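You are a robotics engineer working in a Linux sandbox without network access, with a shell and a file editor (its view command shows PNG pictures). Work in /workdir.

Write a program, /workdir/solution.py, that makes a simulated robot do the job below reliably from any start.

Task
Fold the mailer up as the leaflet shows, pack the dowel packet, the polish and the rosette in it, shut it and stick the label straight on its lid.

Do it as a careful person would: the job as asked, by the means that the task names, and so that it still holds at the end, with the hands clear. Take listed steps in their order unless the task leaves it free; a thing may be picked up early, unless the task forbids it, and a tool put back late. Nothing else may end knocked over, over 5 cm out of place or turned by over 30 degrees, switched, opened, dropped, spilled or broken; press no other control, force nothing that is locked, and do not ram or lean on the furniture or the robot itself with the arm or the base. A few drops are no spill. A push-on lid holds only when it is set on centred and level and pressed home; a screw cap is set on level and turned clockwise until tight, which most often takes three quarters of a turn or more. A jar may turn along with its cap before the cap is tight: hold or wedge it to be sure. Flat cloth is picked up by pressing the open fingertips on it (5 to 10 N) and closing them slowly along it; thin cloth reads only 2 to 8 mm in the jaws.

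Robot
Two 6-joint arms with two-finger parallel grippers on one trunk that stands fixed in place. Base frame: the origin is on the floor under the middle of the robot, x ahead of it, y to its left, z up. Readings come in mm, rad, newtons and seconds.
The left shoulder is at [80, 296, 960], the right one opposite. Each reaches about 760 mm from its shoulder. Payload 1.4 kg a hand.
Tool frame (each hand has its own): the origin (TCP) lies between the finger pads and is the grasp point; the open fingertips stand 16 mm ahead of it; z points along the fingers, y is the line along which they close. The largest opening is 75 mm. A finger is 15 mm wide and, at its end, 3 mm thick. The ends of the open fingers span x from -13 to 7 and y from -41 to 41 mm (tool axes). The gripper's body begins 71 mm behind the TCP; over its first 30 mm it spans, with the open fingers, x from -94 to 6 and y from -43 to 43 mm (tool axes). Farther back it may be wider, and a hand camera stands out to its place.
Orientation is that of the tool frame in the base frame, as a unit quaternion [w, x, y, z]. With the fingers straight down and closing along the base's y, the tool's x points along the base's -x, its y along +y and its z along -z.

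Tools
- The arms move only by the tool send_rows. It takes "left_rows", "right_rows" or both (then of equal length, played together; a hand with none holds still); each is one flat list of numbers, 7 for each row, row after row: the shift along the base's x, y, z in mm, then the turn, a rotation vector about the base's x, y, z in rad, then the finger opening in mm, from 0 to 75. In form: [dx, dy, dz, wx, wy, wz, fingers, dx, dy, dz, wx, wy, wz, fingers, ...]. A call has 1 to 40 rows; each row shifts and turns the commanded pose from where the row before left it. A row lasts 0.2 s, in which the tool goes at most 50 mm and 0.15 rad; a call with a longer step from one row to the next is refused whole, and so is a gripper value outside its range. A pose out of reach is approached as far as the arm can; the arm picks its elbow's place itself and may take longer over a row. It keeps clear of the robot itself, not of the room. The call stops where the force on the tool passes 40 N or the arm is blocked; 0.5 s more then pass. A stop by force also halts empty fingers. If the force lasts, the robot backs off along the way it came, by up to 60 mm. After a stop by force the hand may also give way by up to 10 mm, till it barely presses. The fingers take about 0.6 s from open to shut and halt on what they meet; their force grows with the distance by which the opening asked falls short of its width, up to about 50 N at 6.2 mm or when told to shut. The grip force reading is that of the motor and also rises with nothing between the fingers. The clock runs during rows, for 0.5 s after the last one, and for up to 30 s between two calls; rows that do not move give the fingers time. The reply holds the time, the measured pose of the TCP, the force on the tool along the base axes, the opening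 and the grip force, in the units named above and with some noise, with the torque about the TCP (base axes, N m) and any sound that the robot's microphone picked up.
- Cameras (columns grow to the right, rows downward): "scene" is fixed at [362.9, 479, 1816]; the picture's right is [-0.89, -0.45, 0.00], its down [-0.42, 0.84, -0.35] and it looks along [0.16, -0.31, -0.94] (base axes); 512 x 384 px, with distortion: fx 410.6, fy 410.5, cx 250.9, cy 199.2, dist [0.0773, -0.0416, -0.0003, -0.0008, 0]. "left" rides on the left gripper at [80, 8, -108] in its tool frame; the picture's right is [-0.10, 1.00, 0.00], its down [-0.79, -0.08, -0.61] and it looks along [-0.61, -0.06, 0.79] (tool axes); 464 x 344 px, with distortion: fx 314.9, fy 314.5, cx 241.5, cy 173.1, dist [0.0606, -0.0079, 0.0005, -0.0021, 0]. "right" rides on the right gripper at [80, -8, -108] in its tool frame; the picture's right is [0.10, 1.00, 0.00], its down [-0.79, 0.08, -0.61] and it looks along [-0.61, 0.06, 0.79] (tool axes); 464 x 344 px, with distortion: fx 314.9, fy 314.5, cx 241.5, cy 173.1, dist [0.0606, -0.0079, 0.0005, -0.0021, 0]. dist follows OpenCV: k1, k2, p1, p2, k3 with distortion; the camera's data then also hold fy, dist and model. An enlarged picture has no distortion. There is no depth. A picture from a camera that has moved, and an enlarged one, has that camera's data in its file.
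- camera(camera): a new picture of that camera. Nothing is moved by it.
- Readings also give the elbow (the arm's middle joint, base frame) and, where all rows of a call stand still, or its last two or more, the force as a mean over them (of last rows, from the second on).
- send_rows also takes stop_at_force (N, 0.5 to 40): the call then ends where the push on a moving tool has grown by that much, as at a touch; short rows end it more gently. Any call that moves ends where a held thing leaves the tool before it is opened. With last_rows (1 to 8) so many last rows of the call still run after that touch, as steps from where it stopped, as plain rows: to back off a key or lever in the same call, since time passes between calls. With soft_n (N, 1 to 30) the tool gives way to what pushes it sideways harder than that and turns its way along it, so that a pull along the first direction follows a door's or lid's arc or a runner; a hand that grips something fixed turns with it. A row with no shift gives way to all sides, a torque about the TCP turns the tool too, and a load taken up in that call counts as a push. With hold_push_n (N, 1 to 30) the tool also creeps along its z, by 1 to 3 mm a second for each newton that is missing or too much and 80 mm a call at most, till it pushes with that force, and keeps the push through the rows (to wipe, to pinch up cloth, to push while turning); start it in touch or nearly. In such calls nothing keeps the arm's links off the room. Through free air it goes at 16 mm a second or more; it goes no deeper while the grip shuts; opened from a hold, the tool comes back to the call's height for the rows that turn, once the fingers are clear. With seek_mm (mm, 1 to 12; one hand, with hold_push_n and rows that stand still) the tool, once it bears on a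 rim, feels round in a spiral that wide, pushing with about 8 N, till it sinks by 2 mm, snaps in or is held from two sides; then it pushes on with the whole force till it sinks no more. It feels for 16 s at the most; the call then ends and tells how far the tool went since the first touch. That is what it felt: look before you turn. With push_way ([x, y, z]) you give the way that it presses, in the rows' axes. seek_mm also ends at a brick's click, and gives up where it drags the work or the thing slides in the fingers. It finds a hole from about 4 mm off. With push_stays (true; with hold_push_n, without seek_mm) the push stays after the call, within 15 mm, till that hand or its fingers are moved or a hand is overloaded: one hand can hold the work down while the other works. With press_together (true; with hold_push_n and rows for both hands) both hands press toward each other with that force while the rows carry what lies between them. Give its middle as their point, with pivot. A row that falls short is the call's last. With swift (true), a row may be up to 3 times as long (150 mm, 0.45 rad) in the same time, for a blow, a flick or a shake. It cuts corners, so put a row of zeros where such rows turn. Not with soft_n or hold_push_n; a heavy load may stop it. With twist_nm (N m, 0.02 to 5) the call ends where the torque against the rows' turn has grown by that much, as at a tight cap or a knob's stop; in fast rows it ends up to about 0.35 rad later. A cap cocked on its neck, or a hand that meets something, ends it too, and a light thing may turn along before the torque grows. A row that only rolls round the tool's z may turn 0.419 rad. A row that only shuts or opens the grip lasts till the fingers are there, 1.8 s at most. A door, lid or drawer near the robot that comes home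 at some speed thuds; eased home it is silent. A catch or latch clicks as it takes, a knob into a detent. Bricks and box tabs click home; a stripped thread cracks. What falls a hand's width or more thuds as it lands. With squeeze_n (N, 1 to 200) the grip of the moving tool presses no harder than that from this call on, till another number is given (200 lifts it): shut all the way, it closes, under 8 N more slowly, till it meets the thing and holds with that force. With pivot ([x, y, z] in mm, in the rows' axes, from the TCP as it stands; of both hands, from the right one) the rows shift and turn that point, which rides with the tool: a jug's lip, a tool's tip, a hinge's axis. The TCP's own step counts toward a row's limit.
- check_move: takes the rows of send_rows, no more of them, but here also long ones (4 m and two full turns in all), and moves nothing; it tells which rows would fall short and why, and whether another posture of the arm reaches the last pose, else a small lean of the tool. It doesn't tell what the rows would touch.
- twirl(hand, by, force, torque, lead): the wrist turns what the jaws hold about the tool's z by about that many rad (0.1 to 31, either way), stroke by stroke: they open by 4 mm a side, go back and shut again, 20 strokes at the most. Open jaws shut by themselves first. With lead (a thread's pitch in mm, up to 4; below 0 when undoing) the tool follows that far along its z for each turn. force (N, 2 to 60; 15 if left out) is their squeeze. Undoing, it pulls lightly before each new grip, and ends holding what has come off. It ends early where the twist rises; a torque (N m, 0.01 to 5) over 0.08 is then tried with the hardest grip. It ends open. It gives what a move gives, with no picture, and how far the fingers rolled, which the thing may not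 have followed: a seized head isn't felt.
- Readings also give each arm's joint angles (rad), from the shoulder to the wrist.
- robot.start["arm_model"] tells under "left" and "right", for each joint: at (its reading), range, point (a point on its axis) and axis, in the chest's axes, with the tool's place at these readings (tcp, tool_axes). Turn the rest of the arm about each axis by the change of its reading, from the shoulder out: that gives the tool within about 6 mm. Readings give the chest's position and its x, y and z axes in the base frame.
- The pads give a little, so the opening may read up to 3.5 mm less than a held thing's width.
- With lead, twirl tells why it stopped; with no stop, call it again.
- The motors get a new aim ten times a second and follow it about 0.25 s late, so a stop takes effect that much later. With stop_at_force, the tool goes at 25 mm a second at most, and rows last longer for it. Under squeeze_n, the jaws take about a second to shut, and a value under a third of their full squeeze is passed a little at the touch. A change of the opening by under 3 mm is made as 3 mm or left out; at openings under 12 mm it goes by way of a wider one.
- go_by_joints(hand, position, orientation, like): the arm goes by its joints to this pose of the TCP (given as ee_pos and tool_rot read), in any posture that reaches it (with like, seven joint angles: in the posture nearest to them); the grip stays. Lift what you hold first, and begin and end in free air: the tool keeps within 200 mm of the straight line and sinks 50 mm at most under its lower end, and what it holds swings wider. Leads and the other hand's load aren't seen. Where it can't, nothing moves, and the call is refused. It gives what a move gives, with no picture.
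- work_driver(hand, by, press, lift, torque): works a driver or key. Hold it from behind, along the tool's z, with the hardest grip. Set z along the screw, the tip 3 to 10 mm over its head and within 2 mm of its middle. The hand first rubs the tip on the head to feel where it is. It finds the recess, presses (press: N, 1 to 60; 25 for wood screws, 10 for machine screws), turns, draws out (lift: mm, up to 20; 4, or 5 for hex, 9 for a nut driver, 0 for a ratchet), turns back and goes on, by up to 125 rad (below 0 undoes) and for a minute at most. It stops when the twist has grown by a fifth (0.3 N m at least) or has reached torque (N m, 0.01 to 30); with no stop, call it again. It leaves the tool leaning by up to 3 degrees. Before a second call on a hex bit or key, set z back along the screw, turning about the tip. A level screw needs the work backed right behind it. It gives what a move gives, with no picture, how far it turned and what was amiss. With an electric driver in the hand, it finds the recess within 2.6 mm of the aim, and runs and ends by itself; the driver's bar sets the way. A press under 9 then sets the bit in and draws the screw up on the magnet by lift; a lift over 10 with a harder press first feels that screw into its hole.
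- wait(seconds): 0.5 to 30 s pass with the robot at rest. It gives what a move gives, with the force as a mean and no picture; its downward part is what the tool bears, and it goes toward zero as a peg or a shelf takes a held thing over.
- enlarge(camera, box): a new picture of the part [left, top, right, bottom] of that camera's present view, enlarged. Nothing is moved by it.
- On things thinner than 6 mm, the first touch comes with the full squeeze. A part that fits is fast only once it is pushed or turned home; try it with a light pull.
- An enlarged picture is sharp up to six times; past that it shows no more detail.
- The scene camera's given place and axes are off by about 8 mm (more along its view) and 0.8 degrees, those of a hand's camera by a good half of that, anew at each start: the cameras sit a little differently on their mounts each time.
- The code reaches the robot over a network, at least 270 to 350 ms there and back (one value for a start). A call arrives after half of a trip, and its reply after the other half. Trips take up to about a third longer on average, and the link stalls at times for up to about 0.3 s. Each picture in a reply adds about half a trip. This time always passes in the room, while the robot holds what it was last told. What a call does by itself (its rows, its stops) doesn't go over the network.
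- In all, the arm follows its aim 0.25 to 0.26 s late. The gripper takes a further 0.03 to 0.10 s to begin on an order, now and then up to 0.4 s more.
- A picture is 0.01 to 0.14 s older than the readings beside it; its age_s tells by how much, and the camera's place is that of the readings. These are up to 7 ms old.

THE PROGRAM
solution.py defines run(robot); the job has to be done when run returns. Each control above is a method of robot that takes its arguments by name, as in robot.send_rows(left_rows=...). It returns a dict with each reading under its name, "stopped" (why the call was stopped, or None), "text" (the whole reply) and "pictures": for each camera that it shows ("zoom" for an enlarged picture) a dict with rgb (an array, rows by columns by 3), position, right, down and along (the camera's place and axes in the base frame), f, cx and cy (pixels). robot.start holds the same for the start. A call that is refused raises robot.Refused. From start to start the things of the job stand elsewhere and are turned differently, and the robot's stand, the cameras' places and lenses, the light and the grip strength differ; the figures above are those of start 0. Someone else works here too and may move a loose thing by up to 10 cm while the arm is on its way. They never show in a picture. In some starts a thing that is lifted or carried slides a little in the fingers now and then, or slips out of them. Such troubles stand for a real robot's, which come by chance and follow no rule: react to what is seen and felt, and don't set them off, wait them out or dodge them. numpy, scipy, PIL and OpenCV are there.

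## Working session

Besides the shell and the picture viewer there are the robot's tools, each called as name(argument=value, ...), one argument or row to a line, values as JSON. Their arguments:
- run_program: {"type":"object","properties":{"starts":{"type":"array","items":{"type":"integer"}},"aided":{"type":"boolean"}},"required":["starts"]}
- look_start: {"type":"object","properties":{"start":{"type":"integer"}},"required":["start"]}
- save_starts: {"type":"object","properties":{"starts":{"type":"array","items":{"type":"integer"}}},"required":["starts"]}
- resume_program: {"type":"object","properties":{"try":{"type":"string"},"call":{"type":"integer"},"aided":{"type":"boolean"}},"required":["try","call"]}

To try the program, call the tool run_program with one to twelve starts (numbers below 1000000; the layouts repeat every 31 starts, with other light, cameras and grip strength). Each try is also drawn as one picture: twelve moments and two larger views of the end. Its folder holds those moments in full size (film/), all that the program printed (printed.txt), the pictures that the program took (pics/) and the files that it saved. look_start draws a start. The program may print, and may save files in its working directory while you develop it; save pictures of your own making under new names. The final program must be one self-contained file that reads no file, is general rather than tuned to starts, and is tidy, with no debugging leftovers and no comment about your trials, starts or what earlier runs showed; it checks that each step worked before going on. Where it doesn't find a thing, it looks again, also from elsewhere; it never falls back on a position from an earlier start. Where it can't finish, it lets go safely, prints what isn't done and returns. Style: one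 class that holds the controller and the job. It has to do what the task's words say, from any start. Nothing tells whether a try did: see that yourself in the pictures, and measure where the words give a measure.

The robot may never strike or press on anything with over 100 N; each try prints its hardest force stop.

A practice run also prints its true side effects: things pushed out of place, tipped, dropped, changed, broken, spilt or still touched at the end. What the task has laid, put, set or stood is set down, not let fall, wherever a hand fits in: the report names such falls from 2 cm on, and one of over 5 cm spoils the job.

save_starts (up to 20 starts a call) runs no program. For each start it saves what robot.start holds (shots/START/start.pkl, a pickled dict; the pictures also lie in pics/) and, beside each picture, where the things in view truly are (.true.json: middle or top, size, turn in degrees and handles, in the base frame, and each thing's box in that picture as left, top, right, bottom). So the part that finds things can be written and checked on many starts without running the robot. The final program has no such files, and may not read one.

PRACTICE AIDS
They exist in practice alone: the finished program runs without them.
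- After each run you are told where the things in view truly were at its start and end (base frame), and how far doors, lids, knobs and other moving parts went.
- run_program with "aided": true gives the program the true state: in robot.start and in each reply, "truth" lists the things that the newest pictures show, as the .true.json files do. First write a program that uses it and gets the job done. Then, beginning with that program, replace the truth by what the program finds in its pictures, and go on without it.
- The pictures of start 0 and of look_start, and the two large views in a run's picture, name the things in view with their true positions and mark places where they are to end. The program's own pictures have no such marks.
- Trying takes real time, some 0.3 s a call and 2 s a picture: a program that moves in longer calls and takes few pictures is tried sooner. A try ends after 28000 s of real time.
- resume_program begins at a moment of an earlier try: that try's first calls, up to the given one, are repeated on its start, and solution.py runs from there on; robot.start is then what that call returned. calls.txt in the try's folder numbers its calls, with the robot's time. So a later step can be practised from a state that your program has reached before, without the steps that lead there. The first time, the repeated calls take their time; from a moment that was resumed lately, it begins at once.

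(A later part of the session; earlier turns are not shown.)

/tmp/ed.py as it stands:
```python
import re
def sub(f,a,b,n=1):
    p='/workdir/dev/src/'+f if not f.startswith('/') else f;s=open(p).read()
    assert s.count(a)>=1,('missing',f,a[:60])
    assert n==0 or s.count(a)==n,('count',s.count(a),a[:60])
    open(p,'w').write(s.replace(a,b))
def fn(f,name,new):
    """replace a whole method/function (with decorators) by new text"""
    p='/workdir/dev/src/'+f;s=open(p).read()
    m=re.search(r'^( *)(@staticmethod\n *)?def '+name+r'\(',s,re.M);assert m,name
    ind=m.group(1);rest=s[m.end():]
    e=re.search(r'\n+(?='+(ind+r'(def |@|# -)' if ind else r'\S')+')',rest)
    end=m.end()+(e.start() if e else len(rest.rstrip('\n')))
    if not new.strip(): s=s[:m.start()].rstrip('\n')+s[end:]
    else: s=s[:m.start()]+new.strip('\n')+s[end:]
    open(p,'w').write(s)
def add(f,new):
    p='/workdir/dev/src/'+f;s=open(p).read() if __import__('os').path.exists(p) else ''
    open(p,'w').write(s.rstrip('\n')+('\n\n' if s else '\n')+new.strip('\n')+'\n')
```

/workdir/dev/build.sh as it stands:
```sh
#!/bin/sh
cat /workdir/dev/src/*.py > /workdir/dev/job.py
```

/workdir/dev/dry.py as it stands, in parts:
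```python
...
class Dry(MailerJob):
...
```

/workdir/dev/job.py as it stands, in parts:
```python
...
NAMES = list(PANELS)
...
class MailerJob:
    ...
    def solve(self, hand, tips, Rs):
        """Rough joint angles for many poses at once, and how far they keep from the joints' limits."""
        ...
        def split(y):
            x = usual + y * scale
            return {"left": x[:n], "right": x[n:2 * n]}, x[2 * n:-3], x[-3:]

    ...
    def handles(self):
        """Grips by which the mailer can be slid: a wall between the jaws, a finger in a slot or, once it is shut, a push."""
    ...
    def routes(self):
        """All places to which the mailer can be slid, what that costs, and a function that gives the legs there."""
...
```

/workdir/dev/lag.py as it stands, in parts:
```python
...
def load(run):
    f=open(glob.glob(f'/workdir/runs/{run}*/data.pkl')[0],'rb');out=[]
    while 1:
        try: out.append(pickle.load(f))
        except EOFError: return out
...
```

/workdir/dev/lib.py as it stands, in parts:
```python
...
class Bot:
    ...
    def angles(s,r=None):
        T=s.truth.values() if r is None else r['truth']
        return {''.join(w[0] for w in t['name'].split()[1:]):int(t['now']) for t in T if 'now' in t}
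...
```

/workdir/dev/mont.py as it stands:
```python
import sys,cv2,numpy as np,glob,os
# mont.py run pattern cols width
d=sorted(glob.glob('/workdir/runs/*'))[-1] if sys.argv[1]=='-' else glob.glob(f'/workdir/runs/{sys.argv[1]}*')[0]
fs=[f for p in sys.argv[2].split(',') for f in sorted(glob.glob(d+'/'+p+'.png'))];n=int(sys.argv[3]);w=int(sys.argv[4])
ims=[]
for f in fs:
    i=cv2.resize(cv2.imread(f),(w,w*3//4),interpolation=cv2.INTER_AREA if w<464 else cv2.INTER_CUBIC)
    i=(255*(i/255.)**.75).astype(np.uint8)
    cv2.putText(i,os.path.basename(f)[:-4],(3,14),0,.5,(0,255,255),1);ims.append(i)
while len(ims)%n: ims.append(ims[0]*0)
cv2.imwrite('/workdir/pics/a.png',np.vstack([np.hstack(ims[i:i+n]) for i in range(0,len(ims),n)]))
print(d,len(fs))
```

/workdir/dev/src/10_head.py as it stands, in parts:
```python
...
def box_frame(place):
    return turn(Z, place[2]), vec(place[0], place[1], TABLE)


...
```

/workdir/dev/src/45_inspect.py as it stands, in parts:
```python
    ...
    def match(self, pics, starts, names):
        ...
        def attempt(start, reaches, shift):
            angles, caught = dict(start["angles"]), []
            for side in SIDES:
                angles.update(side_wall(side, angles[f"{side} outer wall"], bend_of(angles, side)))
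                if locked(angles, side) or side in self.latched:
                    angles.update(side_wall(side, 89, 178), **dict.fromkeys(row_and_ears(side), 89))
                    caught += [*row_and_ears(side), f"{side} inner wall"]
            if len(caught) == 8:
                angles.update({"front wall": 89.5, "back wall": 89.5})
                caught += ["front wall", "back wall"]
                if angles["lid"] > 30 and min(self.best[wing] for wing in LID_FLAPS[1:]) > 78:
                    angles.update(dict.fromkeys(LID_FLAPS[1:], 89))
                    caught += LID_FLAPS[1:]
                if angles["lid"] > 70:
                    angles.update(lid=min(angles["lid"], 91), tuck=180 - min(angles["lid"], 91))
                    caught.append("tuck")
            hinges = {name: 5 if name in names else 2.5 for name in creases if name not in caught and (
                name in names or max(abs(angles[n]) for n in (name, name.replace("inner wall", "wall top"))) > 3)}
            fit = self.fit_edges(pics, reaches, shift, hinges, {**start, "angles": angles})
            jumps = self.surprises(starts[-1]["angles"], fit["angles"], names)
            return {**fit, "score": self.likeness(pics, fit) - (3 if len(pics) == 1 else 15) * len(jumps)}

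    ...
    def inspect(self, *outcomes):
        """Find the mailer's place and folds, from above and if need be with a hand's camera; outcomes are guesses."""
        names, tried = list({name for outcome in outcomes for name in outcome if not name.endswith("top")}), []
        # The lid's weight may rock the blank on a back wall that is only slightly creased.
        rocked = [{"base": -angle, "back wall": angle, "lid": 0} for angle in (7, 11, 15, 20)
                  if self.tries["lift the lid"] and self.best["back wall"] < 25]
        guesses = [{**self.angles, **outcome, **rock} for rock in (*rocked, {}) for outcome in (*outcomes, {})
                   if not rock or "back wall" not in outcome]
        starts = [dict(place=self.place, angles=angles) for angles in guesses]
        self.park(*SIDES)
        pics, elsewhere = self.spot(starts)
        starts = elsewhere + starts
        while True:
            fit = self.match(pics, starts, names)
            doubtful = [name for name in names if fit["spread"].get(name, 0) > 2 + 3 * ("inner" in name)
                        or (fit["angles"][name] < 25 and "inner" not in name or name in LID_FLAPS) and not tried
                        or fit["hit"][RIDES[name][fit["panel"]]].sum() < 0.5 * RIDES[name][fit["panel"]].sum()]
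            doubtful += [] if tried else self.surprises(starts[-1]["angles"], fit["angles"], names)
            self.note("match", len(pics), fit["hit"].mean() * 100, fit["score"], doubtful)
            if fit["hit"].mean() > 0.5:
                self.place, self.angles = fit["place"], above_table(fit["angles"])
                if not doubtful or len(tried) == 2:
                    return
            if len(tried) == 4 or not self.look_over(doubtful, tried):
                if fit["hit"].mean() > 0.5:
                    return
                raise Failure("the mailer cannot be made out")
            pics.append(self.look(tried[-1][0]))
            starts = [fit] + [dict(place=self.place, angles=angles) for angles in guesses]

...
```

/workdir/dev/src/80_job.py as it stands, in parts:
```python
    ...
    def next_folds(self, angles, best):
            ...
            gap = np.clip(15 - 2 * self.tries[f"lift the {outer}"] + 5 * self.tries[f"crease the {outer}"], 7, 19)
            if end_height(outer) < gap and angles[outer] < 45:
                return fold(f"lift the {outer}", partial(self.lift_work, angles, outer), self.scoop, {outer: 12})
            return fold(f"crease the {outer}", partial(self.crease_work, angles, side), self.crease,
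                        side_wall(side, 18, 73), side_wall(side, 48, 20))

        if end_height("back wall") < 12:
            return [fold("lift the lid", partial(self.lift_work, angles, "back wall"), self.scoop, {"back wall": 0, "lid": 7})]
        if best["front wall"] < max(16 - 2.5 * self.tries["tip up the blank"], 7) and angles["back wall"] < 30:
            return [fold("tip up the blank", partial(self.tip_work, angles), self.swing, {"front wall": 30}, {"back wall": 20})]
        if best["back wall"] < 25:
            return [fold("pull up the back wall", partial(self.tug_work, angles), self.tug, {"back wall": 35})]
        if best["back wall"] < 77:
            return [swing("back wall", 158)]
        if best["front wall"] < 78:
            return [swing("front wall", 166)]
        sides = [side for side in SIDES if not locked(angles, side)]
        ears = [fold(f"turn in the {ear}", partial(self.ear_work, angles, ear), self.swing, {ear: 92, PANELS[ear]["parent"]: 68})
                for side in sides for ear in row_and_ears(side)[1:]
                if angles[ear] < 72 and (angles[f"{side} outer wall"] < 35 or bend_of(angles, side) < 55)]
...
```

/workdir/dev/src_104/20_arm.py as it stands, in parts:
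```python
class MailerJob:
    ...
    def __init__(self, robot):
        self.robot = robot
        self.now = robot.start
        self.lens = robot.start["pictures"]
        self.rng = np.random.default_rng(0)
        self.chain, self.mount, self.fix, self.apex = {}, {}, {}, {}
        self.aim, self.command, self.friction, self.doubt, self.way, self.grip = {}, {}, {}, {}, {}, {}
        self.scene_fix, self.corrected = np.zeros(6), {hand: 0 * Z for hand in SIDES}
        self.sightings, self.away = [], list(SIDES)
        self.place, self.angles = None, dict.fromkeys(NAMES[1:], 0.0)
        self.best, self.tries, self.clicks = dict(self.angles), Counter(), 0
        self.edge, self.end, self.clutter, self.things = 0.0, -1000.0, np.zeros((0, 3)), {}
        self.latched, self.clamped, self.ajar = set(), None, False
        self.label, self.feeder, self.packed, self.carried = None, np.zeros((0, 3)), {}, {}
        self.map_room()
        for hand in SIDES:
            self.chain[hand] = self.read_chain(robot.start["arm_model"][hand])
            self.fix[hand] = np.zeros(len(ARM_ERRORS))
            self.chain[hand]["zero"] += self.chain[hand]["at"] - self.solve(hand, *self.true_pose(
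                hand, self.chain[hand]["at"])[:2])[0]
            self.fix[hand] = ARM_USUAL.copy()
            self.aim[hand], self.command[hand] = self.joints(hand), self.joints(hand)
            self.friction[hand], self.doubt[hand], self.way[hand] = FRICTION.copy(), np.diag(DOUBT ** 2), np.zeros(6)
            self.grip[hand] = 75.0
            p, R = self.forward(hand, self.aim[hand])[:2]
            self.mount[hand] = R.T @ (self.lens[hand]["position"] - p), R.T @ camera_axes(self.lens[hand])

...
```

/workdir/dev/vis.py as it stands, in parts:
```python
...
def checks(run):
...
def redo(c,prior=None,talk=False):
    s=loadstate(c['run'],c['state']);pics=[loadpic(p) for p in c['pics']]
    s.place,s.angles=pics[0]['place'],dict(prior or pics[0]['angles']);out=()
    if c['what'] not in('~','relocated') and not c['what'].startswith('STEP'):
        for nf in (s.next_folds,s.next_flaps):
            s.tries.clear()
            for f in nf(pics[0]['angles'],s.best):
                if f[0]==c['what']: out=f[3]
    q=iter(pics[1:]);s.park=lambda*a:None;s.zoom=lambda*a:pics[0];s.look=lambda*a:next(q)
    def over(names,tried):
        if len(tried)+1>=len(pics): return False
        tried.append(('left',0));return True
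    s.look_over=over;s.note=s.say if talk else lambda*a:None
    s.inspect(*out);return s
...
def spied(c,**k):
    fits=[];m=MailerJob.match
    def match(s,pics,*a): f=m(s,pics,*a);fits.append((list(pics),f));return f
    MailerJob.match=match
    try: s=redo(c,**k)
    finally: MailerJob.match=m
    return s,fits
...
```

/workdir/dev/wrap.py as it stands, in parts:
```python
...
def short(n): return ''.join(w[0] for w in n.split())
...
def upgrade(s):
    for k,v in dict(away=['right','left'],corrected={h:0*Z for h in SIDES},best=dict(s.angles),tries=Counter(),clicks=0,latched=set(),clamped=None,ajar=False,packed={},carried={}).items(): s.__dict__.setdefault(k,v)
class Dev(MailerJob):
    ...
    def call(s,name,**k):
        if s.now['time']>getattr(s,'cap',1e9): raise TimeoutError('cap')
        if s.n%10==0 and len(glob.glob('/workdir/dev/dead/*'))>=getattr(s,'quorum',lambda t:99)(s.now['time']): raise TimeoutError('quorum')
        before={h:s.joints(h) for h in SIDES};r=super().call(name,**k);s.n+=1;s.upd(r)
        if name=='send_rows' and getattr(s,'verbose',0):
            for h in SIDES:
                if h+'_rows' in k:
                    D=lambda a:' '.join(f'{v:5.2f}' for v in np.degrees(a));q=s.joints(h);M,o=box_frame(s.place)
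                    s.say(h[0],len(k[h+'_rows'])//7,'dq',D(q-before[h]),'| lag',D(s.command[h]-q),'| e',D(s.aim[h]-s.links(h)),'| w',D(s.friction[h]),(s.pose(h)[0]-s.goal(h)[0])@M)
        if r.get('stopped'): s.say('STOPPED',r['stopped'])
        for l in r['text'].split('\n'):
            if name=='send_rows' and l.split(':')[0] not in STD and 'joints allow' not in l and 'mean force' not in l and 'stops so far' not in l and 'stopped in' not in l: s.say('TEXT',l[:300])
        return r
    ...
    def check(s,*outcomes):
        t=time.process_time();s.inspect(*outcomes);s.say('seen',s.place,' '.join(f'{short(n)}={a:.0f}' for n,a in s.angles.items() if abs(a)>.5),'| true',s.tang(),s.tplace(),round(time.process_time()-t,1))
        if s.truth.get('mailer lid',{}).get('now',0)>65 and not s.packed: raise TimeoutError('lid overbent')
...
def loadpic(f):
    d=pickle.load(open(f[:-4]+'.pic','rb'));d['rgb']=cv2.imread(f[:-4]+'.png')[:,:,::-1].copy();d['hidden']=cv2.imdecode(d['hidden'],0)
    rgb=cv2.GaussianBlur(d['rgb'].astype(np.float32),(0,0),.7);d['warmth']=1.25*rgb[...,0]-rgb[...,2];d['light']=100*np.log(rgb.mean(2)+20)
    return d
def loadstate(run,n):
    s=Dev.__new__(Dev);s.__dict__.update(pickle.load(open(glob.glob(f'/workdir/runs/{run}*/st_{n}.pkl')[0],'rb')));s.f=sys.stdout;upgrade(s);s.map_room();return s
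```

```bash
cd /workdir/dev; cat > /tmp/p1.py <<'E'
import sys; sys.path.insert(0,'/workdir/dev')
from ed import *
sub('20_arm.py','dict.fromkeys(NAMES[1:], 0.0)','dict.fromkeys(NAMES, 0.0)')
sub('20_arm.py','self.best, self.tries, self.clicks = dict(self.angles), Counter(), 0','self.best, self.tries, self.repeats, self.clicks = dict(self.angles), Counter(), 0, 0')
E
python3 /tmp/p1.py; sed -i "s/packed={},carried={}).items(): s.__dict__.setdefault(k,v)/packed={},carried={},repeats=0).items(): s.__dict__.setdefault(k,v)\n    s.angles.setdefault('base',0);s.best.setdefault('base',0)/" wrap.py; sed -i "s/            s.tries.clear()/            T=s.tries;s.tries=Counter();fs=nf(pics[0]['angles'],s.best);s.tries=T/; s/for f in nf(pics\[0\]\['angles'\],s.best):/for f in fs:/; s/dict(prior or pics\[0\]\['angles'\]);out=()/{'base':0,**(prior or pics[0]['angles'])};out=()/" vis.py; sh build.sh
cat > /tmp/x.py <<'E'
from vis import *
import sys
def A(a): return ' '.join(f'{short(n)}={v:.0f}' for n,v in a.items() if abs(v)>.5)
if sys.argv[1]=='a':
    s=loadstate('104_start72',221);D='/workdir/runs/104_start72/'
    P=[loadpic(D+f'p0{n}.pic') for n in('236s','237s','240s','242l','244l')];s.place=P[0]['place'];print(s.place)
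    s.park=lambda*a:None;s.zoom=lambda p,w:P[1] if w>800 else P[0];q=iter(P[3:]);s.look=lambda*a:next(q)
    s.look_over=lambda n,t:(t.append(('left',0)) or len(t)<3)
    s.check()
runs=['104_start93'] if sys.argv[1]=='a' else ['104_start72','104_start95','104_start88','103_start70','103_start66','104_start87']
for r in runs:
    for c in checks(r):
        if c['what'] in('lift the lid','tip up the blank','pull up the back wall') or r.endswith('93') and c['n']>190:
            t=time.time()
            try:
                s,f=spied(c);print(r,c['n'],c['what'],'|',A(f[-1][1]['angles']),round(f[-1][1]['hit'].mean(),2),len(f),'| was',c['seen'],'| true',c['true'],round(time.time()-t))
            except Exception as e: print(r,c['n'],repr(e))
E
(./r.sh /tmp/x.py a > /tmp/a.txt 2>&1 &  ./r.sh /tmp/x.py b > /tmp/b.txt 2>&1; wait); cat r.sh; cat /tmp/a.txt /tmp/b.txt | tr -d "'" | cut -c1-220
```

```text
#!/bin/sh
cd /workdir/dev; PYTHONPATH=$PYTHONPATH:/workdir/dev exec python3 "$@"
[344.77350031 331.81454043 -32.44824443]
[221] match 1 88.0 295.9 []
[221] seen [321.7, 289.3, -31.9] fw=22 bw=70 l=20 | true  (([431.0, 327.0, 743.0], 35.0), ([433.0, 324.0, 742.0], 35.0)) 1.9
104_start93 113 lift the lid | b=-7 bw=14 l=-5 0.81 2 | was {fw: 4, l: 3} | true {row: 0, bw: 7, l: -1, t: 0} 2
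104_start93 134 lift the lid | b=-7 bw=13 l=-3 0.87 2 | was {bw: 17, l: -18} | true {row: 0, bw: 9, l: -1, t: 1} 2
104_start93 158 lift the lid | b=-7 bw=12 0.87 2 | was {l: 6, rbe: 3} | true {row: 0, bw: 11, l: -1, t: 1} 2
104_start93 201 ~ | b=-7 fw=30 bw=4 rfe=3 rbe=1 0.75 1 | was {fw: 38, rfe: 3, rbe: 1} | true {row: 0, bw: 15, l: 0, t: 1} 3
104_start93 226 lift the lid | b=-7 fw=25 l=7 rfe=2 rbe=1 0.72 2 | was {fw: 34, rfe: 3, rbe: 1} | true {row: 0, bw: 12, l: 0, t: 1} 9
104_start93 256 lift the lid | b=-11 fw=21 bw=9 l=4 rfe=3 rbe=1 0.8 2 | was {fw: 34, l: -1, rfe: 3, rbe: 1} | true {row: 0, bw: 12, l: 0, t: 1} 4
104_start93 278 lift the lid | b=-11 fw=21 bw=9 l=2 rfe=3 rbe=1 0.79 2 | was {fw: 33, l: -4, rfe: 3, rbe: 1} | true {row: 0, bw: 12, l: 0, t: 1} 5
104_start72 92 lift the lid | bw=-1 l=13 0.89 2 | was {l: 11} | true {low: 0, l: 11, t: 0} 3
104_start72 119 tip up the blank | fw=21 bw=-2 l=17 0.9 2 | was {fw: 21, l: 15} | true {low: 0, bw: 0, l: 15, t: 1} 4
104_start72 160 pull up the back wall | fw=21 bw=31 l=17 0.9 1 | was {fw: 21, bw: 31, l: 17} | true {} 2
104_start95 88 lift the lid | bw=6 l=7 0.9 2 | was {bw: 6, l: 7} | true {bw: 6, l: 5, t: 0, rw: 0} 2
104_start95 113 tip up the blank | b=-7 fw=15 bw=19 0.93 2 | was {fw: 23, bw: 1, l: 13} | true {low: 0, bw: 8, fw: 20, l: 7, t: 1} 2
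104_start95 145 pull up the back wall | fw=23 bw=32 l=7 0.88 1 | was {fw: 23, bw: 32, l: 7} | true {bw: 31, l: 8, t: -5, rw: 0} 1
104_start88 116 lift the lid | bw=6 l=6 0.89 2 | was {bw: 6, l: 6} | true {bw: 5, l: 6, t: 0} 3
104_start88 142 tip up the blank | fw=19 bw=7 l=10 0.86 2 | was {fw: 19, bw: 7, l: 10} | true {low: 0, bw: 7, l: 9, t: 1} 3
104_start88 174 pull up the back wall | fw=22 bw=32 l=11 0.85 1 | was {fw: 22, bw: 32, l: 11} | true {bw: 31, l: 9, t: 0} 2
103_start70 77 lift the lid | bw=1 l=8 0.92 2 | was {bw: 1, l: 8} | true {bw: 2, l: 5, t: 0} 4
103_start70 100 tip up the blank | fw=17 bw=2 l=11 0.91 2 | was {fw: 17, bw: 2, l: 11} | true {bw: 3, l: 8, t: 1} 2
103_start70 123 pull up the back wall | fw=18 bw=34 l=10 0.99 1 | was {fw: 18, bw: 34, l: 10} | true {} 1
103_start66 108 lift the lid | bw=1 l=10 0.95 2 | was {bw: 1, l: 10} | true {l: 11, t: 0} 2
103_start66 155 tip up the blank | fw=16 l=16 0.82 2 | was {fw: 16, l: 15} | true {row: -1, riw: -1, bw: 0, rwt: -1, rbe: 0, l: 15, lbe: 0, t: 1} 5
103_start66 182 pull up the back wall | fw=16 bw=31 l=12 0.93 1 | was {fw: 16, bw: 31, l: 12} | true {fw: 16, lfe: 0} 1
104_start87 106 lift the lid | bw=-1 l=12 0.92 2 | was {l: 10} | true {l: 10, t: 0} 2
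104_start87 131 tip up the blank | fw=23 bw=-2 l=16 0.86 2 | was {fw: 23, l: 13} | true {low: 0, l: 13, bw: 1, t: 1} 3
104_start87 162 pull up the back wall | fw=23 bw=30 l=17 0.89 1 | was {fw: 23, bw: 30, l: 17} | true {l: 14, bw: 30, t: -1} 1
```

```bash
cd /workdir/dev; cat > /tmp/p1.py <<'E'
import sys; sys.path.insert(0,'/workdir/dev')
from ed import *
sub('45_inspect.py','''            angles, caught = dict(start["angles"]), []
''','''            angles, caught = dict(start["angles"]), []
            if angles["base"]:
                angles["back wall"] = -angles["base"]
                caught.append("back wall")
''')
sub('45_inspect.py','for angle in (7, 11, 15, 20)','for angle in (6, 9, 12, 15, 19)')
E
python3 /tmp/p1.py; sh build.sh; sed -i "s/\['104_start72','104_start95','104_start88','103_start70','103_start66','104_start87'\]/['104_start95','104_start88','104_start78','103_start54','103_start77']/" /tmp/x.py; (./r.sh /tmp/x.py a > /tmp/a.txt 2>&1 &  ./r.sh /tmp/x.py b > /tmp/b.txt 2>&1; wait); cat /tmp/a.txt /tmp/b.txt | grep -v "pull up" | tr -d "'" | cut -c1-170
```

```text
[344.77350031 331.81454043 -32.44824443]
[221] match 1 88.0 295.9 []
[221] seen [321.7, 289.3, -31.9] fw=22 bw=70 l=20 | true  (([431.0, 327.0, 743.0], 35.0), ([433.0, 324.0, 742.0], 35.0)) 1.7
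104_start93 113 lift the lid | b=-6 bw=6 l=4 0.81 2 | was {fw: 4, l: 3} | true {row: 0, bw: 7, l: -1, t: 0} 2
104_start93 134 lift the lid | b=-6 bw=6 l=6 0.88 2 | was {bw: 17, l: -18} | true {row: 0, bw: 9, l: -1, t: 1} 2
104_start93 158 lift the lid | b=-6 bw=6 l=7 0.87 2 | was {l: 6, rbe: 3} | true {row: 0, bw: 11, l: -1, t: 1} 2
104_start93 201 ~ | b=-15 fw=19 bw=15 rfe=3 rbe=1 0.84 2 | was {fw: 38, rfe: 3, rbe: 1} | true {row: 0, bw: 15, l: 0, t: 1} 3
104_start93 226 lift the lid | b=-12 fw=19 bw=12 rfe=3 rbe=1 0.82 2 | was {fw: 34, rfe: 3, rbe: 1} | true {row: 0, bw: 12, l: 0, t: 1} 6
104_start93 256 lift the lid | b=-9 fw=24 bw=9 l=1 rfe=3 rbe=1 0.73 2 | was {fw: 34, l: -1, rfe: 3, rbe: 1} | true {row: 0, bw: 12, l: 0, t: 1} 5
104_start93 278 lift the lid | b=-12 fw=20 bw=12 rfe=3 rbe=1 0.8 2 | was {fw: 33, l: -4, rfe: 3, rbe: 1} | true {row: 0, bw: 12, l: 0, t: 1} 3
104_start95 88 lift the lid | bw=6 l=7 0.9 2 | was {bw: 6, l: 7} | true {bw: 6, l: 5, t: 0, rw: 0} 2
104_start95 113 tip up the blank | fw=23 bw=2 l=12 0.85 2 | was {fw: 23, bw: 1, l: 13} | true {low: 0, bw: 8, fw: 20, l: 7, t: 1} 3
104_start88 116 lift the lid | bw=6 l=6 0.89 2 | was {bw: 6, l: 6} | true {bw: 5, l: 6, t: 0} 3
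104_start88 142 tip up the blank | fw=19 bw=7 l=10 0.86 2 | was {fw: 19, bw: 7, l: 10} | true {low: 0, bw: 7, l: 9, t: 1} 3
104_start78 134 lift the lid | bw=3 l=10 0.93 2 | was {bw: 3, l: 10} | true {bw: 5, rw: 0, l: 7, t: 0} 4
104_start78 193 tip up the blank | fw=20 bw=7 l=12 0.94 2 | was {fw: 20, bw: 7, l: 12} | true {bw: 9, rw: 0, l: 9, lfe: 0, low: 0, t: 1} 3
103_start54 111 lift the lid | bw=7 l=-1 0.81 2 | was {bw: 7, l: -1} | true {bw: 8, l: -1, t: 0} 3
103_start54 140 tip up the blank | fw=29 bw=8 l=-1 low=3 0.75 2 | was {fw: 29, bw: 8, l: -1, low: 3} | true {bw: 10, low: 0, l: 0, t: 1} 5
103_start77 117 lift the lid | bw=-1 l=14 0.86 2 | was {l: 12} | true {l: 11, bw: 0, t: 0} 3
103_start77 142 tip up the blank | fw=23 l=19 0.84 2 | was {fw: 23, l: 18} | true {l: 15, bw: 2, t: 1, low: 0} 3
```

```bash
cd /workdir/dev; sed -n '/def handles/,$p' src/50_plan.py; python3 mont.py 104_start86 'p0054s,p0056s' 2 640; tail -12 /workdir/runs/104_start86/log.txt | cut -c1-120 | head -3; grep "best\|fold" /workdir/runs/104_start86/log.txt | head -4
```

```text
    def handles(self):
        """Grips by which the mailer can be slid: a wall between the jaws, a finger in a slot or, once it is shut, a push."""
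        angles, front = self.angles, self.angles["front wall"]
        if angles["lid"] + angles["back wall"] > 165:
            return [stop(22 * Z - push * (100.2, 58.6, 0), pusher(cross(push, Z), tilt, lean, flip), 60, force=push)
                    for push, (tilt, lean, flip) in
                    product((X, -X, Y, -Y), ((0, 0, 1), (25, 0, 1), (-25, 0, 1), (0, 40, 1), (0, 40, -1)))]
        tilts = [0] * int(front > 60) + [90 - front] * int(35 < front < 70)
        fronts = [stop(placed(angles, "front wall", vec(x, -95, CARD / 2)) + 8 * R[:, 2], R, CLAMP)
                  for tilt, flip, (x, lean) in product(tilts, (-1, 1), ((-30, 0), (30, 25), (-30, -25), (30, 45), (-30, -45)))
                  for R in [pusher(Y, tilt, lean, flip)]]
        slope = sum(angles[name] for name in ("back wall", "lid", "tuck"))
        tucks = [stop(placed(angles, "tuck", vec(-lean / 2, 236, CARD / 2)), pusher(Y, slope - 90 + tilt, lean, flip), 48)
                 for tilt, lean, flip in product((0, 14, -14), (0, 30, -30, 55, -55), (-1, 1))
                 if 55 < slope < 135 and not any(locked(angles, side) for side in SIDES)]
        sides = [stop(vec(s * 89.7, y, z), pusher(X, 0, lean, flip), CLAMP) for (y, z, lean, flip), (side, s) in
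                 product(((-14, 40, 40, -1), (-27, 40, 25, -1), (-12, 46, 25, 1), (0, 46, 30, 1)), SIDES.items())
                 if locked(angles, side)]
        slots = [stop((s * np.mean(SLOT[:2]) * X + flip * 31 * R[:, 1]) * [1, 1, 0] + sole(R, 60) * Z, R, 60, force=-(1.5 + way / 2) * Z)
                 for (way, tilt), flip, (side, s) in product(((-1, 9), (-1, 22), (1, 20)), (-1, 1), SIDES.items())
                 for R in [pusher(way * s * X, tilt, 0, flip)] if not locked(angles, side)]
        card = card_points(pushed_back(angles))
        raised = cKDTree(np.r_[card[card[:, 2] > 2 * CARD], [1e3 * Z]])
        return [grip for grip in fronts + sides + tucks + slots
                if (raised.query(grip["tip"] + HAND[22:, :3] @ grip["R"].T)[0] > HAND[22:, 4] + 6).all()
                and finger_gap(raised, grip["tip"], grip["R"], grip["opening"]) > 5]

    def routes(self):
        """All places to which the mailer can be slid, what that costs, and a function that gives the legs there."""
        axes = [self.place[i] + step * np.arange(np.floor((low - self.place[i]) / step), (high - self.place[i]) / step + 1)
                for i, (low, high, step) in enumerate([(self.edge - 20, 580, 15), (-130, 440, 15)])]
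        axes.append(self.place[2] + 7.5 * np.arange(48))
        cells = np.stack(np.meshgrid(*axes, indexing="ij"), -1)
        shape, cells = cells.shape[:3], cells.reshape(-1, 3)
        start = np.abs(cells - self.place).sum(1).argmin()
        Ms, origins = Rotation.from_euler("z", cells[:, 2:], degrees=True).as_matrix(), cells * [1, 1, 0] + TABLE * Z

        card = card_points(self.angles)
        balance = Ms[:, 0] @ card.mean(0) + origins[:, 0] - self.edge
        clearance = np.minimum(balance - 20, 30)
        rim = np.concatenate([PANELS[name]["rim"] @ R.T + t for name, (R, t) in panel_frames(self.angles).items()])
        for point in rim[np.unique(np.round(rim / 20), axis=0, return_index=True)[1]]:
            clearance = np.minimum(clearance, self.clearance(Ms @ point + origins, STAND[1 + (point[2] < 25)]) - 3)
        valid = np.flatnonzero(clearance >= min(10, clearance[start] - 2))

        def within_reach(hand, grip, some):
            tips, Rs = origins[some] + Ms[some] @ grip["tip"], Ms[some] @ grip["R"]
            q, slack = self.solve(hand, tips, Rs)
            slack = np.minimum(slack, self.solve(hand, tips - 45 * Rs[..., 2], Rs)[1])
            k = (slack > 0.13) & (tips[:, 0] > self.edge + 45) if grip["force"][2] else slack > 0.08
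            balls, some = self.balls(hand, q[k], grip["opening"]), some[k]
            wrist = (balls[:, len(HAND):][:, :3] - origins[some, None]) @ Ms[some]
            return some[(self.gaps(balls, touch=TOUCH).min(1) > 5) & (tree.query(wrist, distance_upper_bound=52)[0] > 52).all(1)]

        tree, edges, grips = cKDTree(card_points(pushed_back(self.angles))), [], self.handles()
        modes = [(hand, grips[i]) for i in self.rng.permutation(len(grips)) for hand in sorted(SIDES.keys() - self.carried)]
        modes = sorted(modes, key=lambda mode: -len(within_reach(*mode, np.array([start]))))[:28]
        if not modes:
            raise Failure("the mailer offers no hold by which to slide it")
        size, number = len(cells), np.arange(len(cells)).reshape(shape)
        for m, (hand, grip) in enumerate(modes, 1):
            here, push = within_reach(hand, grip, valid), grip["force"]
            usable, taking = np.isin(number.ravel(), here), 300 - 200 * push[2] + grip["tip"][2] / 2 + 60 * grip["R"][2, 2]
            edges += [(here, here + m * size, np.full(len(here), taking)), (here + m * size, here, np.ones(len(here)))]
            pushed = int(push[:2].any())
            for step in filter(any, product(*[range(-1 - pushed, 2 + pushed)] * 2, (-1, 0, 1))):
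                there = np.roll(number, step, (0, 1, 2)).ravel()[here]
                shift = (cells[there] - cells[here]) * [1, 1, 0]
                ok = usable[there] & (np.abs(shift).max(1) < 31)
                if pushed:
                    # What is only pushed goes nearly straight ahead, and turns in a wide curve.
                    ok &= dot(shift, Ms[here] @ push) > np.maximum((0.92 + 0.04 * abs(step[2])) * np.hypot(*shift.T[:2]), 28 * abs(step[2]))
                weight = np.linalg.norm(np.multiply(step, (15, 15, 20 + 60 * pushed))) * (1 + (30 - clearance[there[ok]]) / 10)
                edges.append((here[ok] + m * size, there[ok] + m * size, weight))
        a, b, weight = (np.concatenate(part) for part in zip(*edges))
        cost, previous = dijkstra(csr_matrix((weight, (a, b)), ((len(modes) + 1) * size,) * 2), indices=start,
                                  return_predecessors=True)
        k = np.flatnonzero(np.isfinite(cost[:size]) & (clearance > 14) & (balance > 50))

        def first_leg(i):
            nodes = [k[i]]
            if k[i] == start:
                return None
            while nodes[0] != start:
                nodes.insert(0, previous[nodes[0]])
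            nodes = np.array(nodes[1:])
            end = np.flatnonzero(nodes < size)[0]
            path = cells[nodes[:end] % size]
            path[:, 2] = np.unwrap(path[:, 2], period=360)
            return *modes[nodes[0] // size - 1], path

        return cells[k], cost[k] + 15 * (30 - clearance[k]), first_leg

    def merit(self, works, place, least):
        """How well a place suits the first piece of work and those that follow, as long as that can come to enough."""
        total, weights = 0, [work["weight"] * (1 if n else 3) for n, work in enumerate(works)]
        for n, work in enumerate(works):
            plan = total + 14 * sum(weights[n:]) > least and self.choose(work, place)
            worth = 10 + min(plan["score"], 8) / 2 + min(plan["score"], 0) if plan else -np.inf
            if n and worth < 1:
                break
            total += weights[n] * worth
        return total

    def best_place(self, works, places, costs):
        """The place that suits the first piece of work and as many of the next as can be, or None."""
        def reach(hand, options, allowed=True):
            few = np.flatnonzero(np.broadcast_to(allowed, len(options["tip"])))
            few = few[((np.arange(41 * (len(few) > 0)) + self.rng.random()) / 41 * len(few)).astype(int)]
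            total, footing = 0, self.footing({key: options[key][few] for key in {"tip", "foot"} & set(options)}, Ms[going], origins[going])
            for n, firm in zip(few, footing.T > 8):
                tips = origins[going, None] + options["tip"][n, 1::3] @ Ms[going].swapaxes(1, 2)
                Rs = Ms[going, None] @ options["R"][n, 1::3]
                free = firm & (self.clearance(tips - 100 * Rs[..., 2]) > 50).all(1)
                total += np.clip(free * self.solve(hand, tips, Rs)[1].min(1) - 0.05, 0, 0.2)
            return total

        pool = self.rng.permutation(len(places))[:2500]
        Ms = Rotation.from_euler("z", places[pool, 2:], degrees=True).as_matrix()
        origins, ease, going = places[pool] * [1, 1, 0] + TABLE * Z, -costs[pool] / 1500, np.ones(len(pool), bool)
        for work in works:
            best = np.zeros(len(pool))
            for hand, allowed in work["hands"].items():
                held = 2 * reach(OTHER[hand], work["holds"]) if work["holds"] else 2
                best[going] = np.maximum(best[going], np.minimum(reach(hand, work, allowed), held))
            going &= best > 0
            ease += work["weight"] * going * (2 + np.minimum(best, 2) / 2)
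        tried, best, enough = [], (-np.inf, None), 9 * (2 * works[0]["weight"] + sum(work["weight"] for work in works))
        ranked, unranked = iter(pool[np.argsort(-ease)]), iter(pool)
        while len(tried) < (40 if best[0] > enough else 160):
            i = next(unranked if len(tried) > 30 and len(tried) % 3 else ranked, None)
            if i is None:
                break
            if tried and distance(np.array(tried), places[i]).min() < 30:
                continue
            tried.append(places[i])
            total = self.merit(works, places[i], best[0] + costs[i] / 150) - costs[i] / 150
            for miss in ((7, 7, 4), (-7, 7, -4), (7, -7, -4), (-7, -7, 4)):
                total -= 5 * (total > best[0] and not self.choose(works[0], places[i] + miss))
            if total > best[0]:
                best = total, places[i]
        self.note("best", best[0], len(works), len(tried))
        return best[1]
/workdir/runs/104_start86 2
    if not step():
           ~~~~^^
  File "/workdir/dev/job.py", line 2703, in fold_tray
[55] fold lift the lid None
[56] best -inf 6 48
[56] FAILURE there is no place at which the hands reach the mailer ['fold_tray', 'fold_once', 'relocate']
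[57] fold lift the lid None
```

View /workdir/pics/a.png

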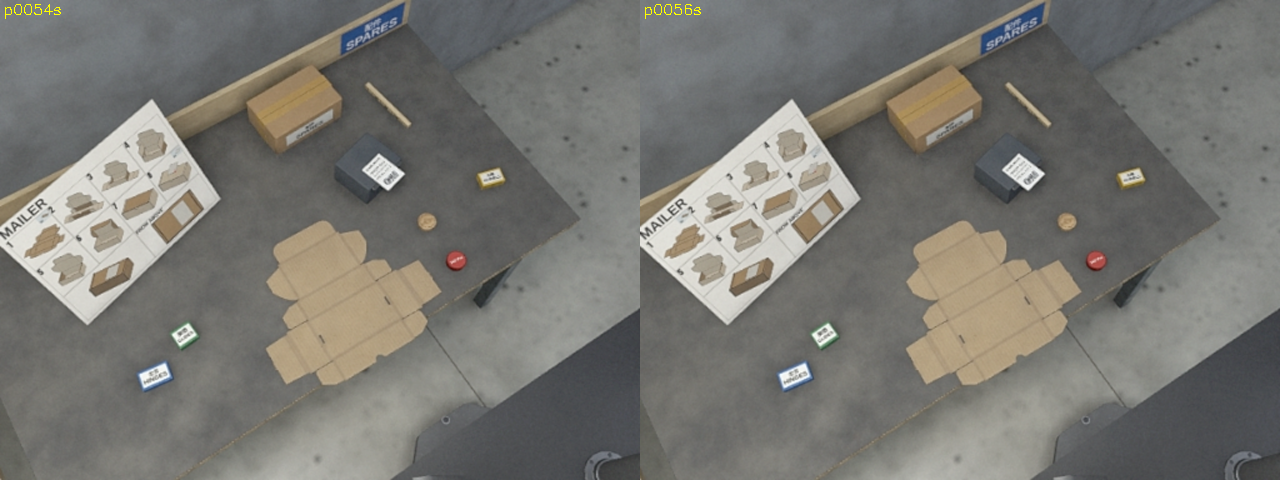

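```bash
cd /workdir/dev; cat dry.py | cut -c1-250; cat > /tmp/x.py <<'E'
from dry import *
b=Dry(loadstate('104_start86',55),quiet=False)
print(b.place,b.edge,len(b.clutter))
places,costs,leg=b.routes();print(len(places),places.min(0),places.max(0))
for yaw in np.unique(places[:,2]):
    k=places[:,2]==yaw;print(round(yaw),k.sum(),places[k,0].min().round(),places[k,0].max().round(),places[k,1].min().round(),places[k,1].max().round())
M,o=box_frame(b.place)
for g in b.handles():
    for h in SIDES:
        t,R=o+M@g['tip'],M@g['R'];print(h[0],g['tip'].round(),g['R'][:,2].round(2),t.round(),b.solve(h,t,R)[1].round(2),b.solve(h,t-45*R[:,2],R)[1].round(2))
E
./r.sh /tmp/x.py
```

```text
"""kinematic dry run"""
from off import *
class Dry(MailerJob):
    def __init__(s,b,quiet=True):
        s.__dict__.update(b.__dict__);s.__dict__.pop('note',0);s.quiet=quiet;s.rows=0;s.legs=0;s.w={h:0. for h in SIDES};s.lines=[]
    def note(s,*a):
        if not s.quiet: print('   ',*map(fmt,a),flush=True)
    say=note
    def mark(s,a=''):s.marked=a
    def st(s,*a):pass
    def watch(s):pass
    def closeup(s,*a):pass
    def peek(s,*a):pass
    def joints(s,h): return s.aim[h] if h in s.aim else super().joints(h)
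    def links(s,h): return s.joints(h)
    def width(s,h): return 13.4 if 16<s.grip[h]<19 else max(s.grip[h],2.)
    def play(s,h,p,**k):
        s.grip[h]=p[-1][1];s.command[h]=p[-1][0];s.rows+=len(p)+5
        return True
    def learn_friction(s,*a):pass
    def look(s,*a):return dict(at=1e3*Z)
    def zoom(s,*a):pass
    def tray_view(s):return 0*TRAY
    def refine(s,*a):pass
    def spy(s,h):pass
    def find_slot(s,h,tip):
        s.move(h,s.at(tip));return True
    def locate(s,*a):return True
    def look_round(s):pass
    def check_unmoved(s):pass
    def search(s,h,find,near):
        return MailerJob.search(s,h,lambda p:1,near) and s.label
    def find_things(s,p):return {k:{"match":1,**v} for k,v in s.things.items()}
    def find_label(s,*a):return None
    def held_label(s,*a):return ()
    def label_on_lid(s):s.check();return LABEL_SPOT,0
    def where(s,e): return [f.name for f in traceback.extract_tb(e.__traceback__)][1:]
    def wedged(s,h,p,f):return p,f["tuck"]
    def holding(s,h,n):return s.grip[h]<1
    def put_down(s,h,spot,g):
        super().put_down(h,spot,g);n=[n for n in THINGS if n not in s.things and n not in s.packed][0];s.things[n]=dict(middle=spot+9*Z,yaw=0.,points=block(spot,THINGS[n],0.));s.map_room()
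    truth={}
    def check(s,*a):
        s.park(*SIDES);s.angles={**s.angles,**(a[0] if a else {})}
    def slide(s,*a): s.legs+=1;super().slide(*a)
    def carry_out(s,plan,action):
        s.lines.append(f"{plan['hand'][0]} {plan['score']:.0f}");super().carry_out(plan,action)
def dump(b,tag):
    if getattr(b,'tag',None) is not None:
        os.makedirs('/workdir/dev/drystates',exist_ok=True);pickle.dump({k:v for k,v in b.__dict__.items() if k not in('robot','f','room','note')},open(f'/workdir/dev/drystates/{b.tag}_{tag}.pkl','wb'))
def drystate(name,quiet=False):
    s=Dry.__new__(Dry);s.__dict__.update(pickle.load(open(f'/workdir/dev/drystates/{name}.pkl','rb')));s.map_room();s.quiet=quiet;s.tag=None;return s
def whole(b,first=1,last=99):
    t=time.time()
    try:
        for name,step in list(b.steps().items())[first:last]:
            more=True
            while more:
                legs=b.legs;n=len(b.lines);b.marked=''
                more=step()
                if len(b.lines)>n: print(f'  {short(b.marked)}:{b.lines[-1]}',end='',flush=True)
                elif b.tries['slide']: print(f' @{b.legs-legs}{b.place.round().astype(int).tolist()}',end='',flush=True)
                if b.tries['slide']>3: raise Failure('slides')
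            print(f' <{short(name)}>',end='',flush=True);dump(b,short(name))
    except Failure as e:
        print(' FAIL',e,traceback.format_exc() if not b.quiet else b.where(e),end='');dump(b,'fail')
    print(f'  | {b.rows*.2:.0f}s cpu {time.time()-t:.0f}')
if __name__=='__main__':
    for a in sys.argv[1:]:
        print(a,end=' ')
        if ':' in a: r,n=a.split(':');whole(Dry(loadstate(r,int(n)),quiet=False))
        else: b=Dry(world(int(a)));b.tag=a;whole(b)
[483.24972845 209.18946892 -91.4992861 ] 126.0 18097
528 [423.24972845  89.18946892 -91.4992861 ] [588.24972845 284.18946892 261.0007139 ]
-91 27 453.0 513.0 194.0 284.0
-84 11 468.0 513.0 179.0 269.0
-76 7 468.0 513.0 179.0 209.0
-69 6 483.0 513.0 164.0 194.0
-61 3 483.0 513.0 164.0 179.0
-54 3 498.0 513.0 164.0 179.0
-46 4 513.0 528.0 149.0 179.0
-39 7 528.0 558.0 179.0 209.0
-31 5 543.0 558.0 179.0 224.0
-24 2 543.0 543.0 179.0 194.0
-16 6 528.0 588.0 149.0 209.0
-9 16 513.0 588.0 119.0 179.0
-1 26 513.0 588.0 104.0 194.0
6 36 513.0 588.0 89.0 209.0
14 43 498.0 588.0 104.0 209.0
21 39 513.0 588.0 104.0 224.0
29 34 528.0 588.0 104.0 239.0
36 27 558.0 588.0 119.0 254.0
44 15 573.0 588.0 164.0 269.0
51 4 588.0 588.0 224.0 269.0
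201 1 513.0 513.0 224.0 224.0
209 2 498.0 513.0 224.0 239.0
216 4 498.0 528.0 224.0 239.0
224 13 483.0 573.0 209.0 269.0
231 24 453.0 588.0 179.0 269.0
239 38 453.0 588.0 164.0 284.0
246 44 438.0 558.0 149.0 284.0
254 47 423.0 543.0 134.0 284.0
261 34 438.0 513.0 179.0 284.0
l [-55.   0.   5.] [ 0.16  0.   -0.99] [485. 264. 745.] 0.65 0.52
r [-55.   0.   5.] [ 0.16  0.   -0.99] [485. 264. 745.] -0.3 -0.3
l [55.  0.  5.] [-0.16  0.   -0.99] [482. 154. 745.] -0.61 -0.59
r [55.  0.  5.] [-0.16  0.   -0.99] [482. 154. 745.] -0.3 -0.3
l [-55.   0.   5.] [ 0.16  0.   -0.99] [485. 264. 745.] -1.03 -1.11
r [-55.   0.   5.] [ 0.16  0.   -0.99] [485. 264. 745.] -0.3 -0.3
l [55.  0.  5.] [-0.16  0.   -0.99] [482. 154. 745.] 0.41 0.3
r [55.  0.  5.] [-0.16  0.   -0.99] [482. 154. 745.] -0.3 -0.3
l [-57.   0.  12.] [ 0.37  0.   -0.93] [485. 266. 752.] 0.6 0.46
r [-57.   0.  12.] [ 0.37  0.   -0.93] [485. 266. 752.] -0.3 -0.3
l [57.  0. 12.] [-0.37  0.   -0.93] [482. 152. 752.] -0.49 -0.46
r [57.  0. 12.] [-0.37  0.   -0.93] [482. 152. 752.] -0.28 -0.3
l [-57.   0.  12.] [ 0.37  0.   -0.93] [485. 266. 752.] -1.01 -0.97
r [-57.   0.  12.] [ 0.37  0.   -0.93] [485. 266. 752.] -0.3 -0.3
l [57.  0. 12.] [-0.37  0.   -0.93] [482. 152. 752.] 0.07 -0.3
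r [57.  0. 12.] [-0.37  0.   -0.93] [482. 152. 752.] -0.3 -0.3
l [-115.    0.   11.] [-0.34  0.   -0.94] [486. 324. 751.] -0.94 -0.9
r [-115.    0.   11.] [-0.34  0.   -0.94] [486. 324. 751.] -0.3 -0.3
l [115.   0.  11.] [ 0.34  0.   -0.94] [480.  94. 751.] 0.62 0.6
r [115.   0.  11.] [ 0.34  0.   -0.94] [480.  94. 751.] -0.3 -0.3
l [-115.    0.   11.] [-0.34  0.   -0.94] [486. 324. 751.] 0.62 0.48
r [-115.    0.   11.] [-0.34  0.   -0.94] [486. 324. 751.] -0.3 -0.3
l [115.   0.  11.] [ 0.34  0.   -0.94] [480.  94. 751.] -0.66 -0.7
r [115.   0.  11.] [ 0.34  0.   -0.94] [480.  94. 751.] -0.3 -0.3
```

```bash
cd /workdir/dev; sed -n '/def find_table/,/^    def find_things/p' src/40_find.py; grep -n "^GRID\|^CELL\|^MIDDLE" src/10_head.py; cat > /tmp/x.py <<'E'
from wrap import *
for d in sorted(glob.glob('/workdir/runs/10[234]_start*')):
    f=sorted(glob.glob(d+'/st_*.pkl'),key=lambda f:int(f.split('_')[-1][:-4]))
    if f:
        s=pickle.load(open(f[0],'rb'));n=int(d.split('start')[1]);print(f"{n}({n%31}):{s['edge']:.0f},{s['end']:.0f},{len(s['clutter'])}",end='  ')
E
./r.sh /tmp/x.py
```

```text
    def find_table(self, pic):
        """The table's front edge and its right end: the first long straight steps out from the blank."""
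        light, red, yellow = self.tints(pic)
        plain = (np.hypot(red, yellow) < 0.2) & (pic["hidden"] == 0) & (cv2.dilate(self.card_mask(pic), disc(3)) == 0)
        view = sample(np.where(plain, light, np.nan), project(GRID, pic), np.nan)

        def first_step(rows, start):
            steps = np.abs(rows[:-3] - rows[3:])[:start]
            shares = (steps > 0.1).sum(1) / np.maximum(np.isfinite(steps).sum(1), 30)
            found = np.flatnonzero(shares > 0.46)
            low = max(found[-1] - 4, 0) if len(found) else 0
            return low + np.argmax(np.nansum(np.minimum(steps[low:low + 6], 0.5), 1)) + 1.5

        M, origin = box_frame(self.place)
        nearest = (card_points(self.angles) @ M[0]).min() + origin[0]
        front = first_step(view[:, 110:320], int((nearest + 96 - GRID[0, 0, 0]) / CELL))
        end = first_step(view[int(front) + 5:int(front) + 130].T, 100)
        self.edge, self.end = GRID[0, 0, :2] + CELL * vec(front, end)

    def find_label(self, pic, height=FEEDER[2]):
        """The label's middle and the heading of its free end, where the barcode is; None if it is not in view."""
        light, red, yellow = self.tints(pic)
        paper = (light > 0.55) & (np.hypot(red, yellow) < 0.2) & (pic["hidden"] == 0)
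        best = (12, None)
        for contour in blobs(paper):
            outline = on_plane(contour, pic, TABLE + height)[:, :2]
            corner = np.median(outline, 0) - 80
            sheet = filled((320, 320), np.clip(2 * (outline - corner), -9, 329)).astype(np.uint8)
            sheet = cv2.morphologyEx(sheet, cv2.MORPH_OPEN, disc(16))
            if not sheet.any():
                continue
            points = hull(np.argwhere(sheet)[:, ::-1] / 2 + corner)
            middle, size, yaw = cv2.minAreaRect(points)
            misfit = np.linalg.norm(np.sort(size) - LABEL) + 50 * (1 - cv2.contourArea(points) / (np.prod(size) + 1))
            if misfit < best[0] and middle[0] > self.edge - 30:
                best = misfit, (vec(*middle, TABLE + height), yaw + 90 * (size[0] < size[1]))
        if best[1] is None:
            return None
        middle, yaw = best[1]
        strip = block(26 * X, (20, 36, 0))[:, :2]
        ends = [sample(light, project(np.c_[strip, 0 * strip[:, 0]] @ turn(Z, a).T + middle, pic)).mean()
                for a in (yaw, yaw + 180)]
        return middle, wrap(yaw + 180 * np.argmin(ends))

    def held_label(self, hand, side):
        """How far the held label's far edge lies ahead and to the left of the fingertips, and how far it is turned."""
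        tip = self.pose(hand)[0]
        axes = box_frame(self.place)[0] @ tool_axes(vec(0, side * cos(43), -sin(43)), -side * X)
        pic = self.zoom(tip + 30 * axes[:, 2], 330)
        light, red, yellow = self.tints(pic)
        for contour in blobs((light > 0.55) & (np.hypot(red, yellow) < 0.2)):
            sights, eye = rays(contour * 1.0, pic) @ axes, (pic["at"] - tip) @ axes
            _, left, ahead = (eye - sights * eye[0] / sights[:, :1]).T
            far = ahead > ahead.max() - 12
            middle = (left[far].max() + left[far].min()) / 2
            if abs(np.ptp(left[far]) - LABEL[0]) < 5 and abs(middle) < 25 and abs(ahead.max() - OVERHANG) < 18:
                edge = far & (np.abs(left - middle) < 24)
                slope, reach = np.polyfit(left[edge] - middle, ahead[edge], 1)
                skew = np.degrees(np.arctan(slope))
                self.note("held label", reach, middle, skew, np.ptp(left[far]))
                return *(turn(Z, skew) @ vec(reach, middle, 0))[:2], skew
        return OVERHANG, 0.0, 0.0

    def find_things(self, pic):
24:MIDDLE = np.array([450.0, 150.0, TABLE])
111:CELL = 4.0
112:GRID = np.stack(np.meshgrid(np.arange(120, 1000, CELL), np.arange(-680, 760, CELL), [TABLE], indexing="ij"), -1)[:, :, 0]
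37(6):358,-382,15492  69(7):306,-430,18295  71(9):358,-434,13788  74(12):302,-398,19013  53(22):294,-490,24738  54(23):262,-386,21733  59(28):298,-674,24432  61(30):302,-442,25535  63(1):262,-346,25747  66(4):246,-486,23451  69(7):306,-430,18277  70(8):286,-502,21334  75(13):350,-378,18927  76(14):346,-338,22133  77(15):294,-390,20437  80(18):310,-474,29528  72(10):194,-658,25837  73(11):198,-546,29956  78(16):206,-498,26431  79(17):406,-394,10583  81(19):302,-478,20537  83(21):358,-438,14263  86(24):126,-374,18097  87(25):246,-674,24104  88(26):298,-474,21763  89(27):258,-326,23374  93(0):346,-330,18838  95(2):290,-482,24953  
```

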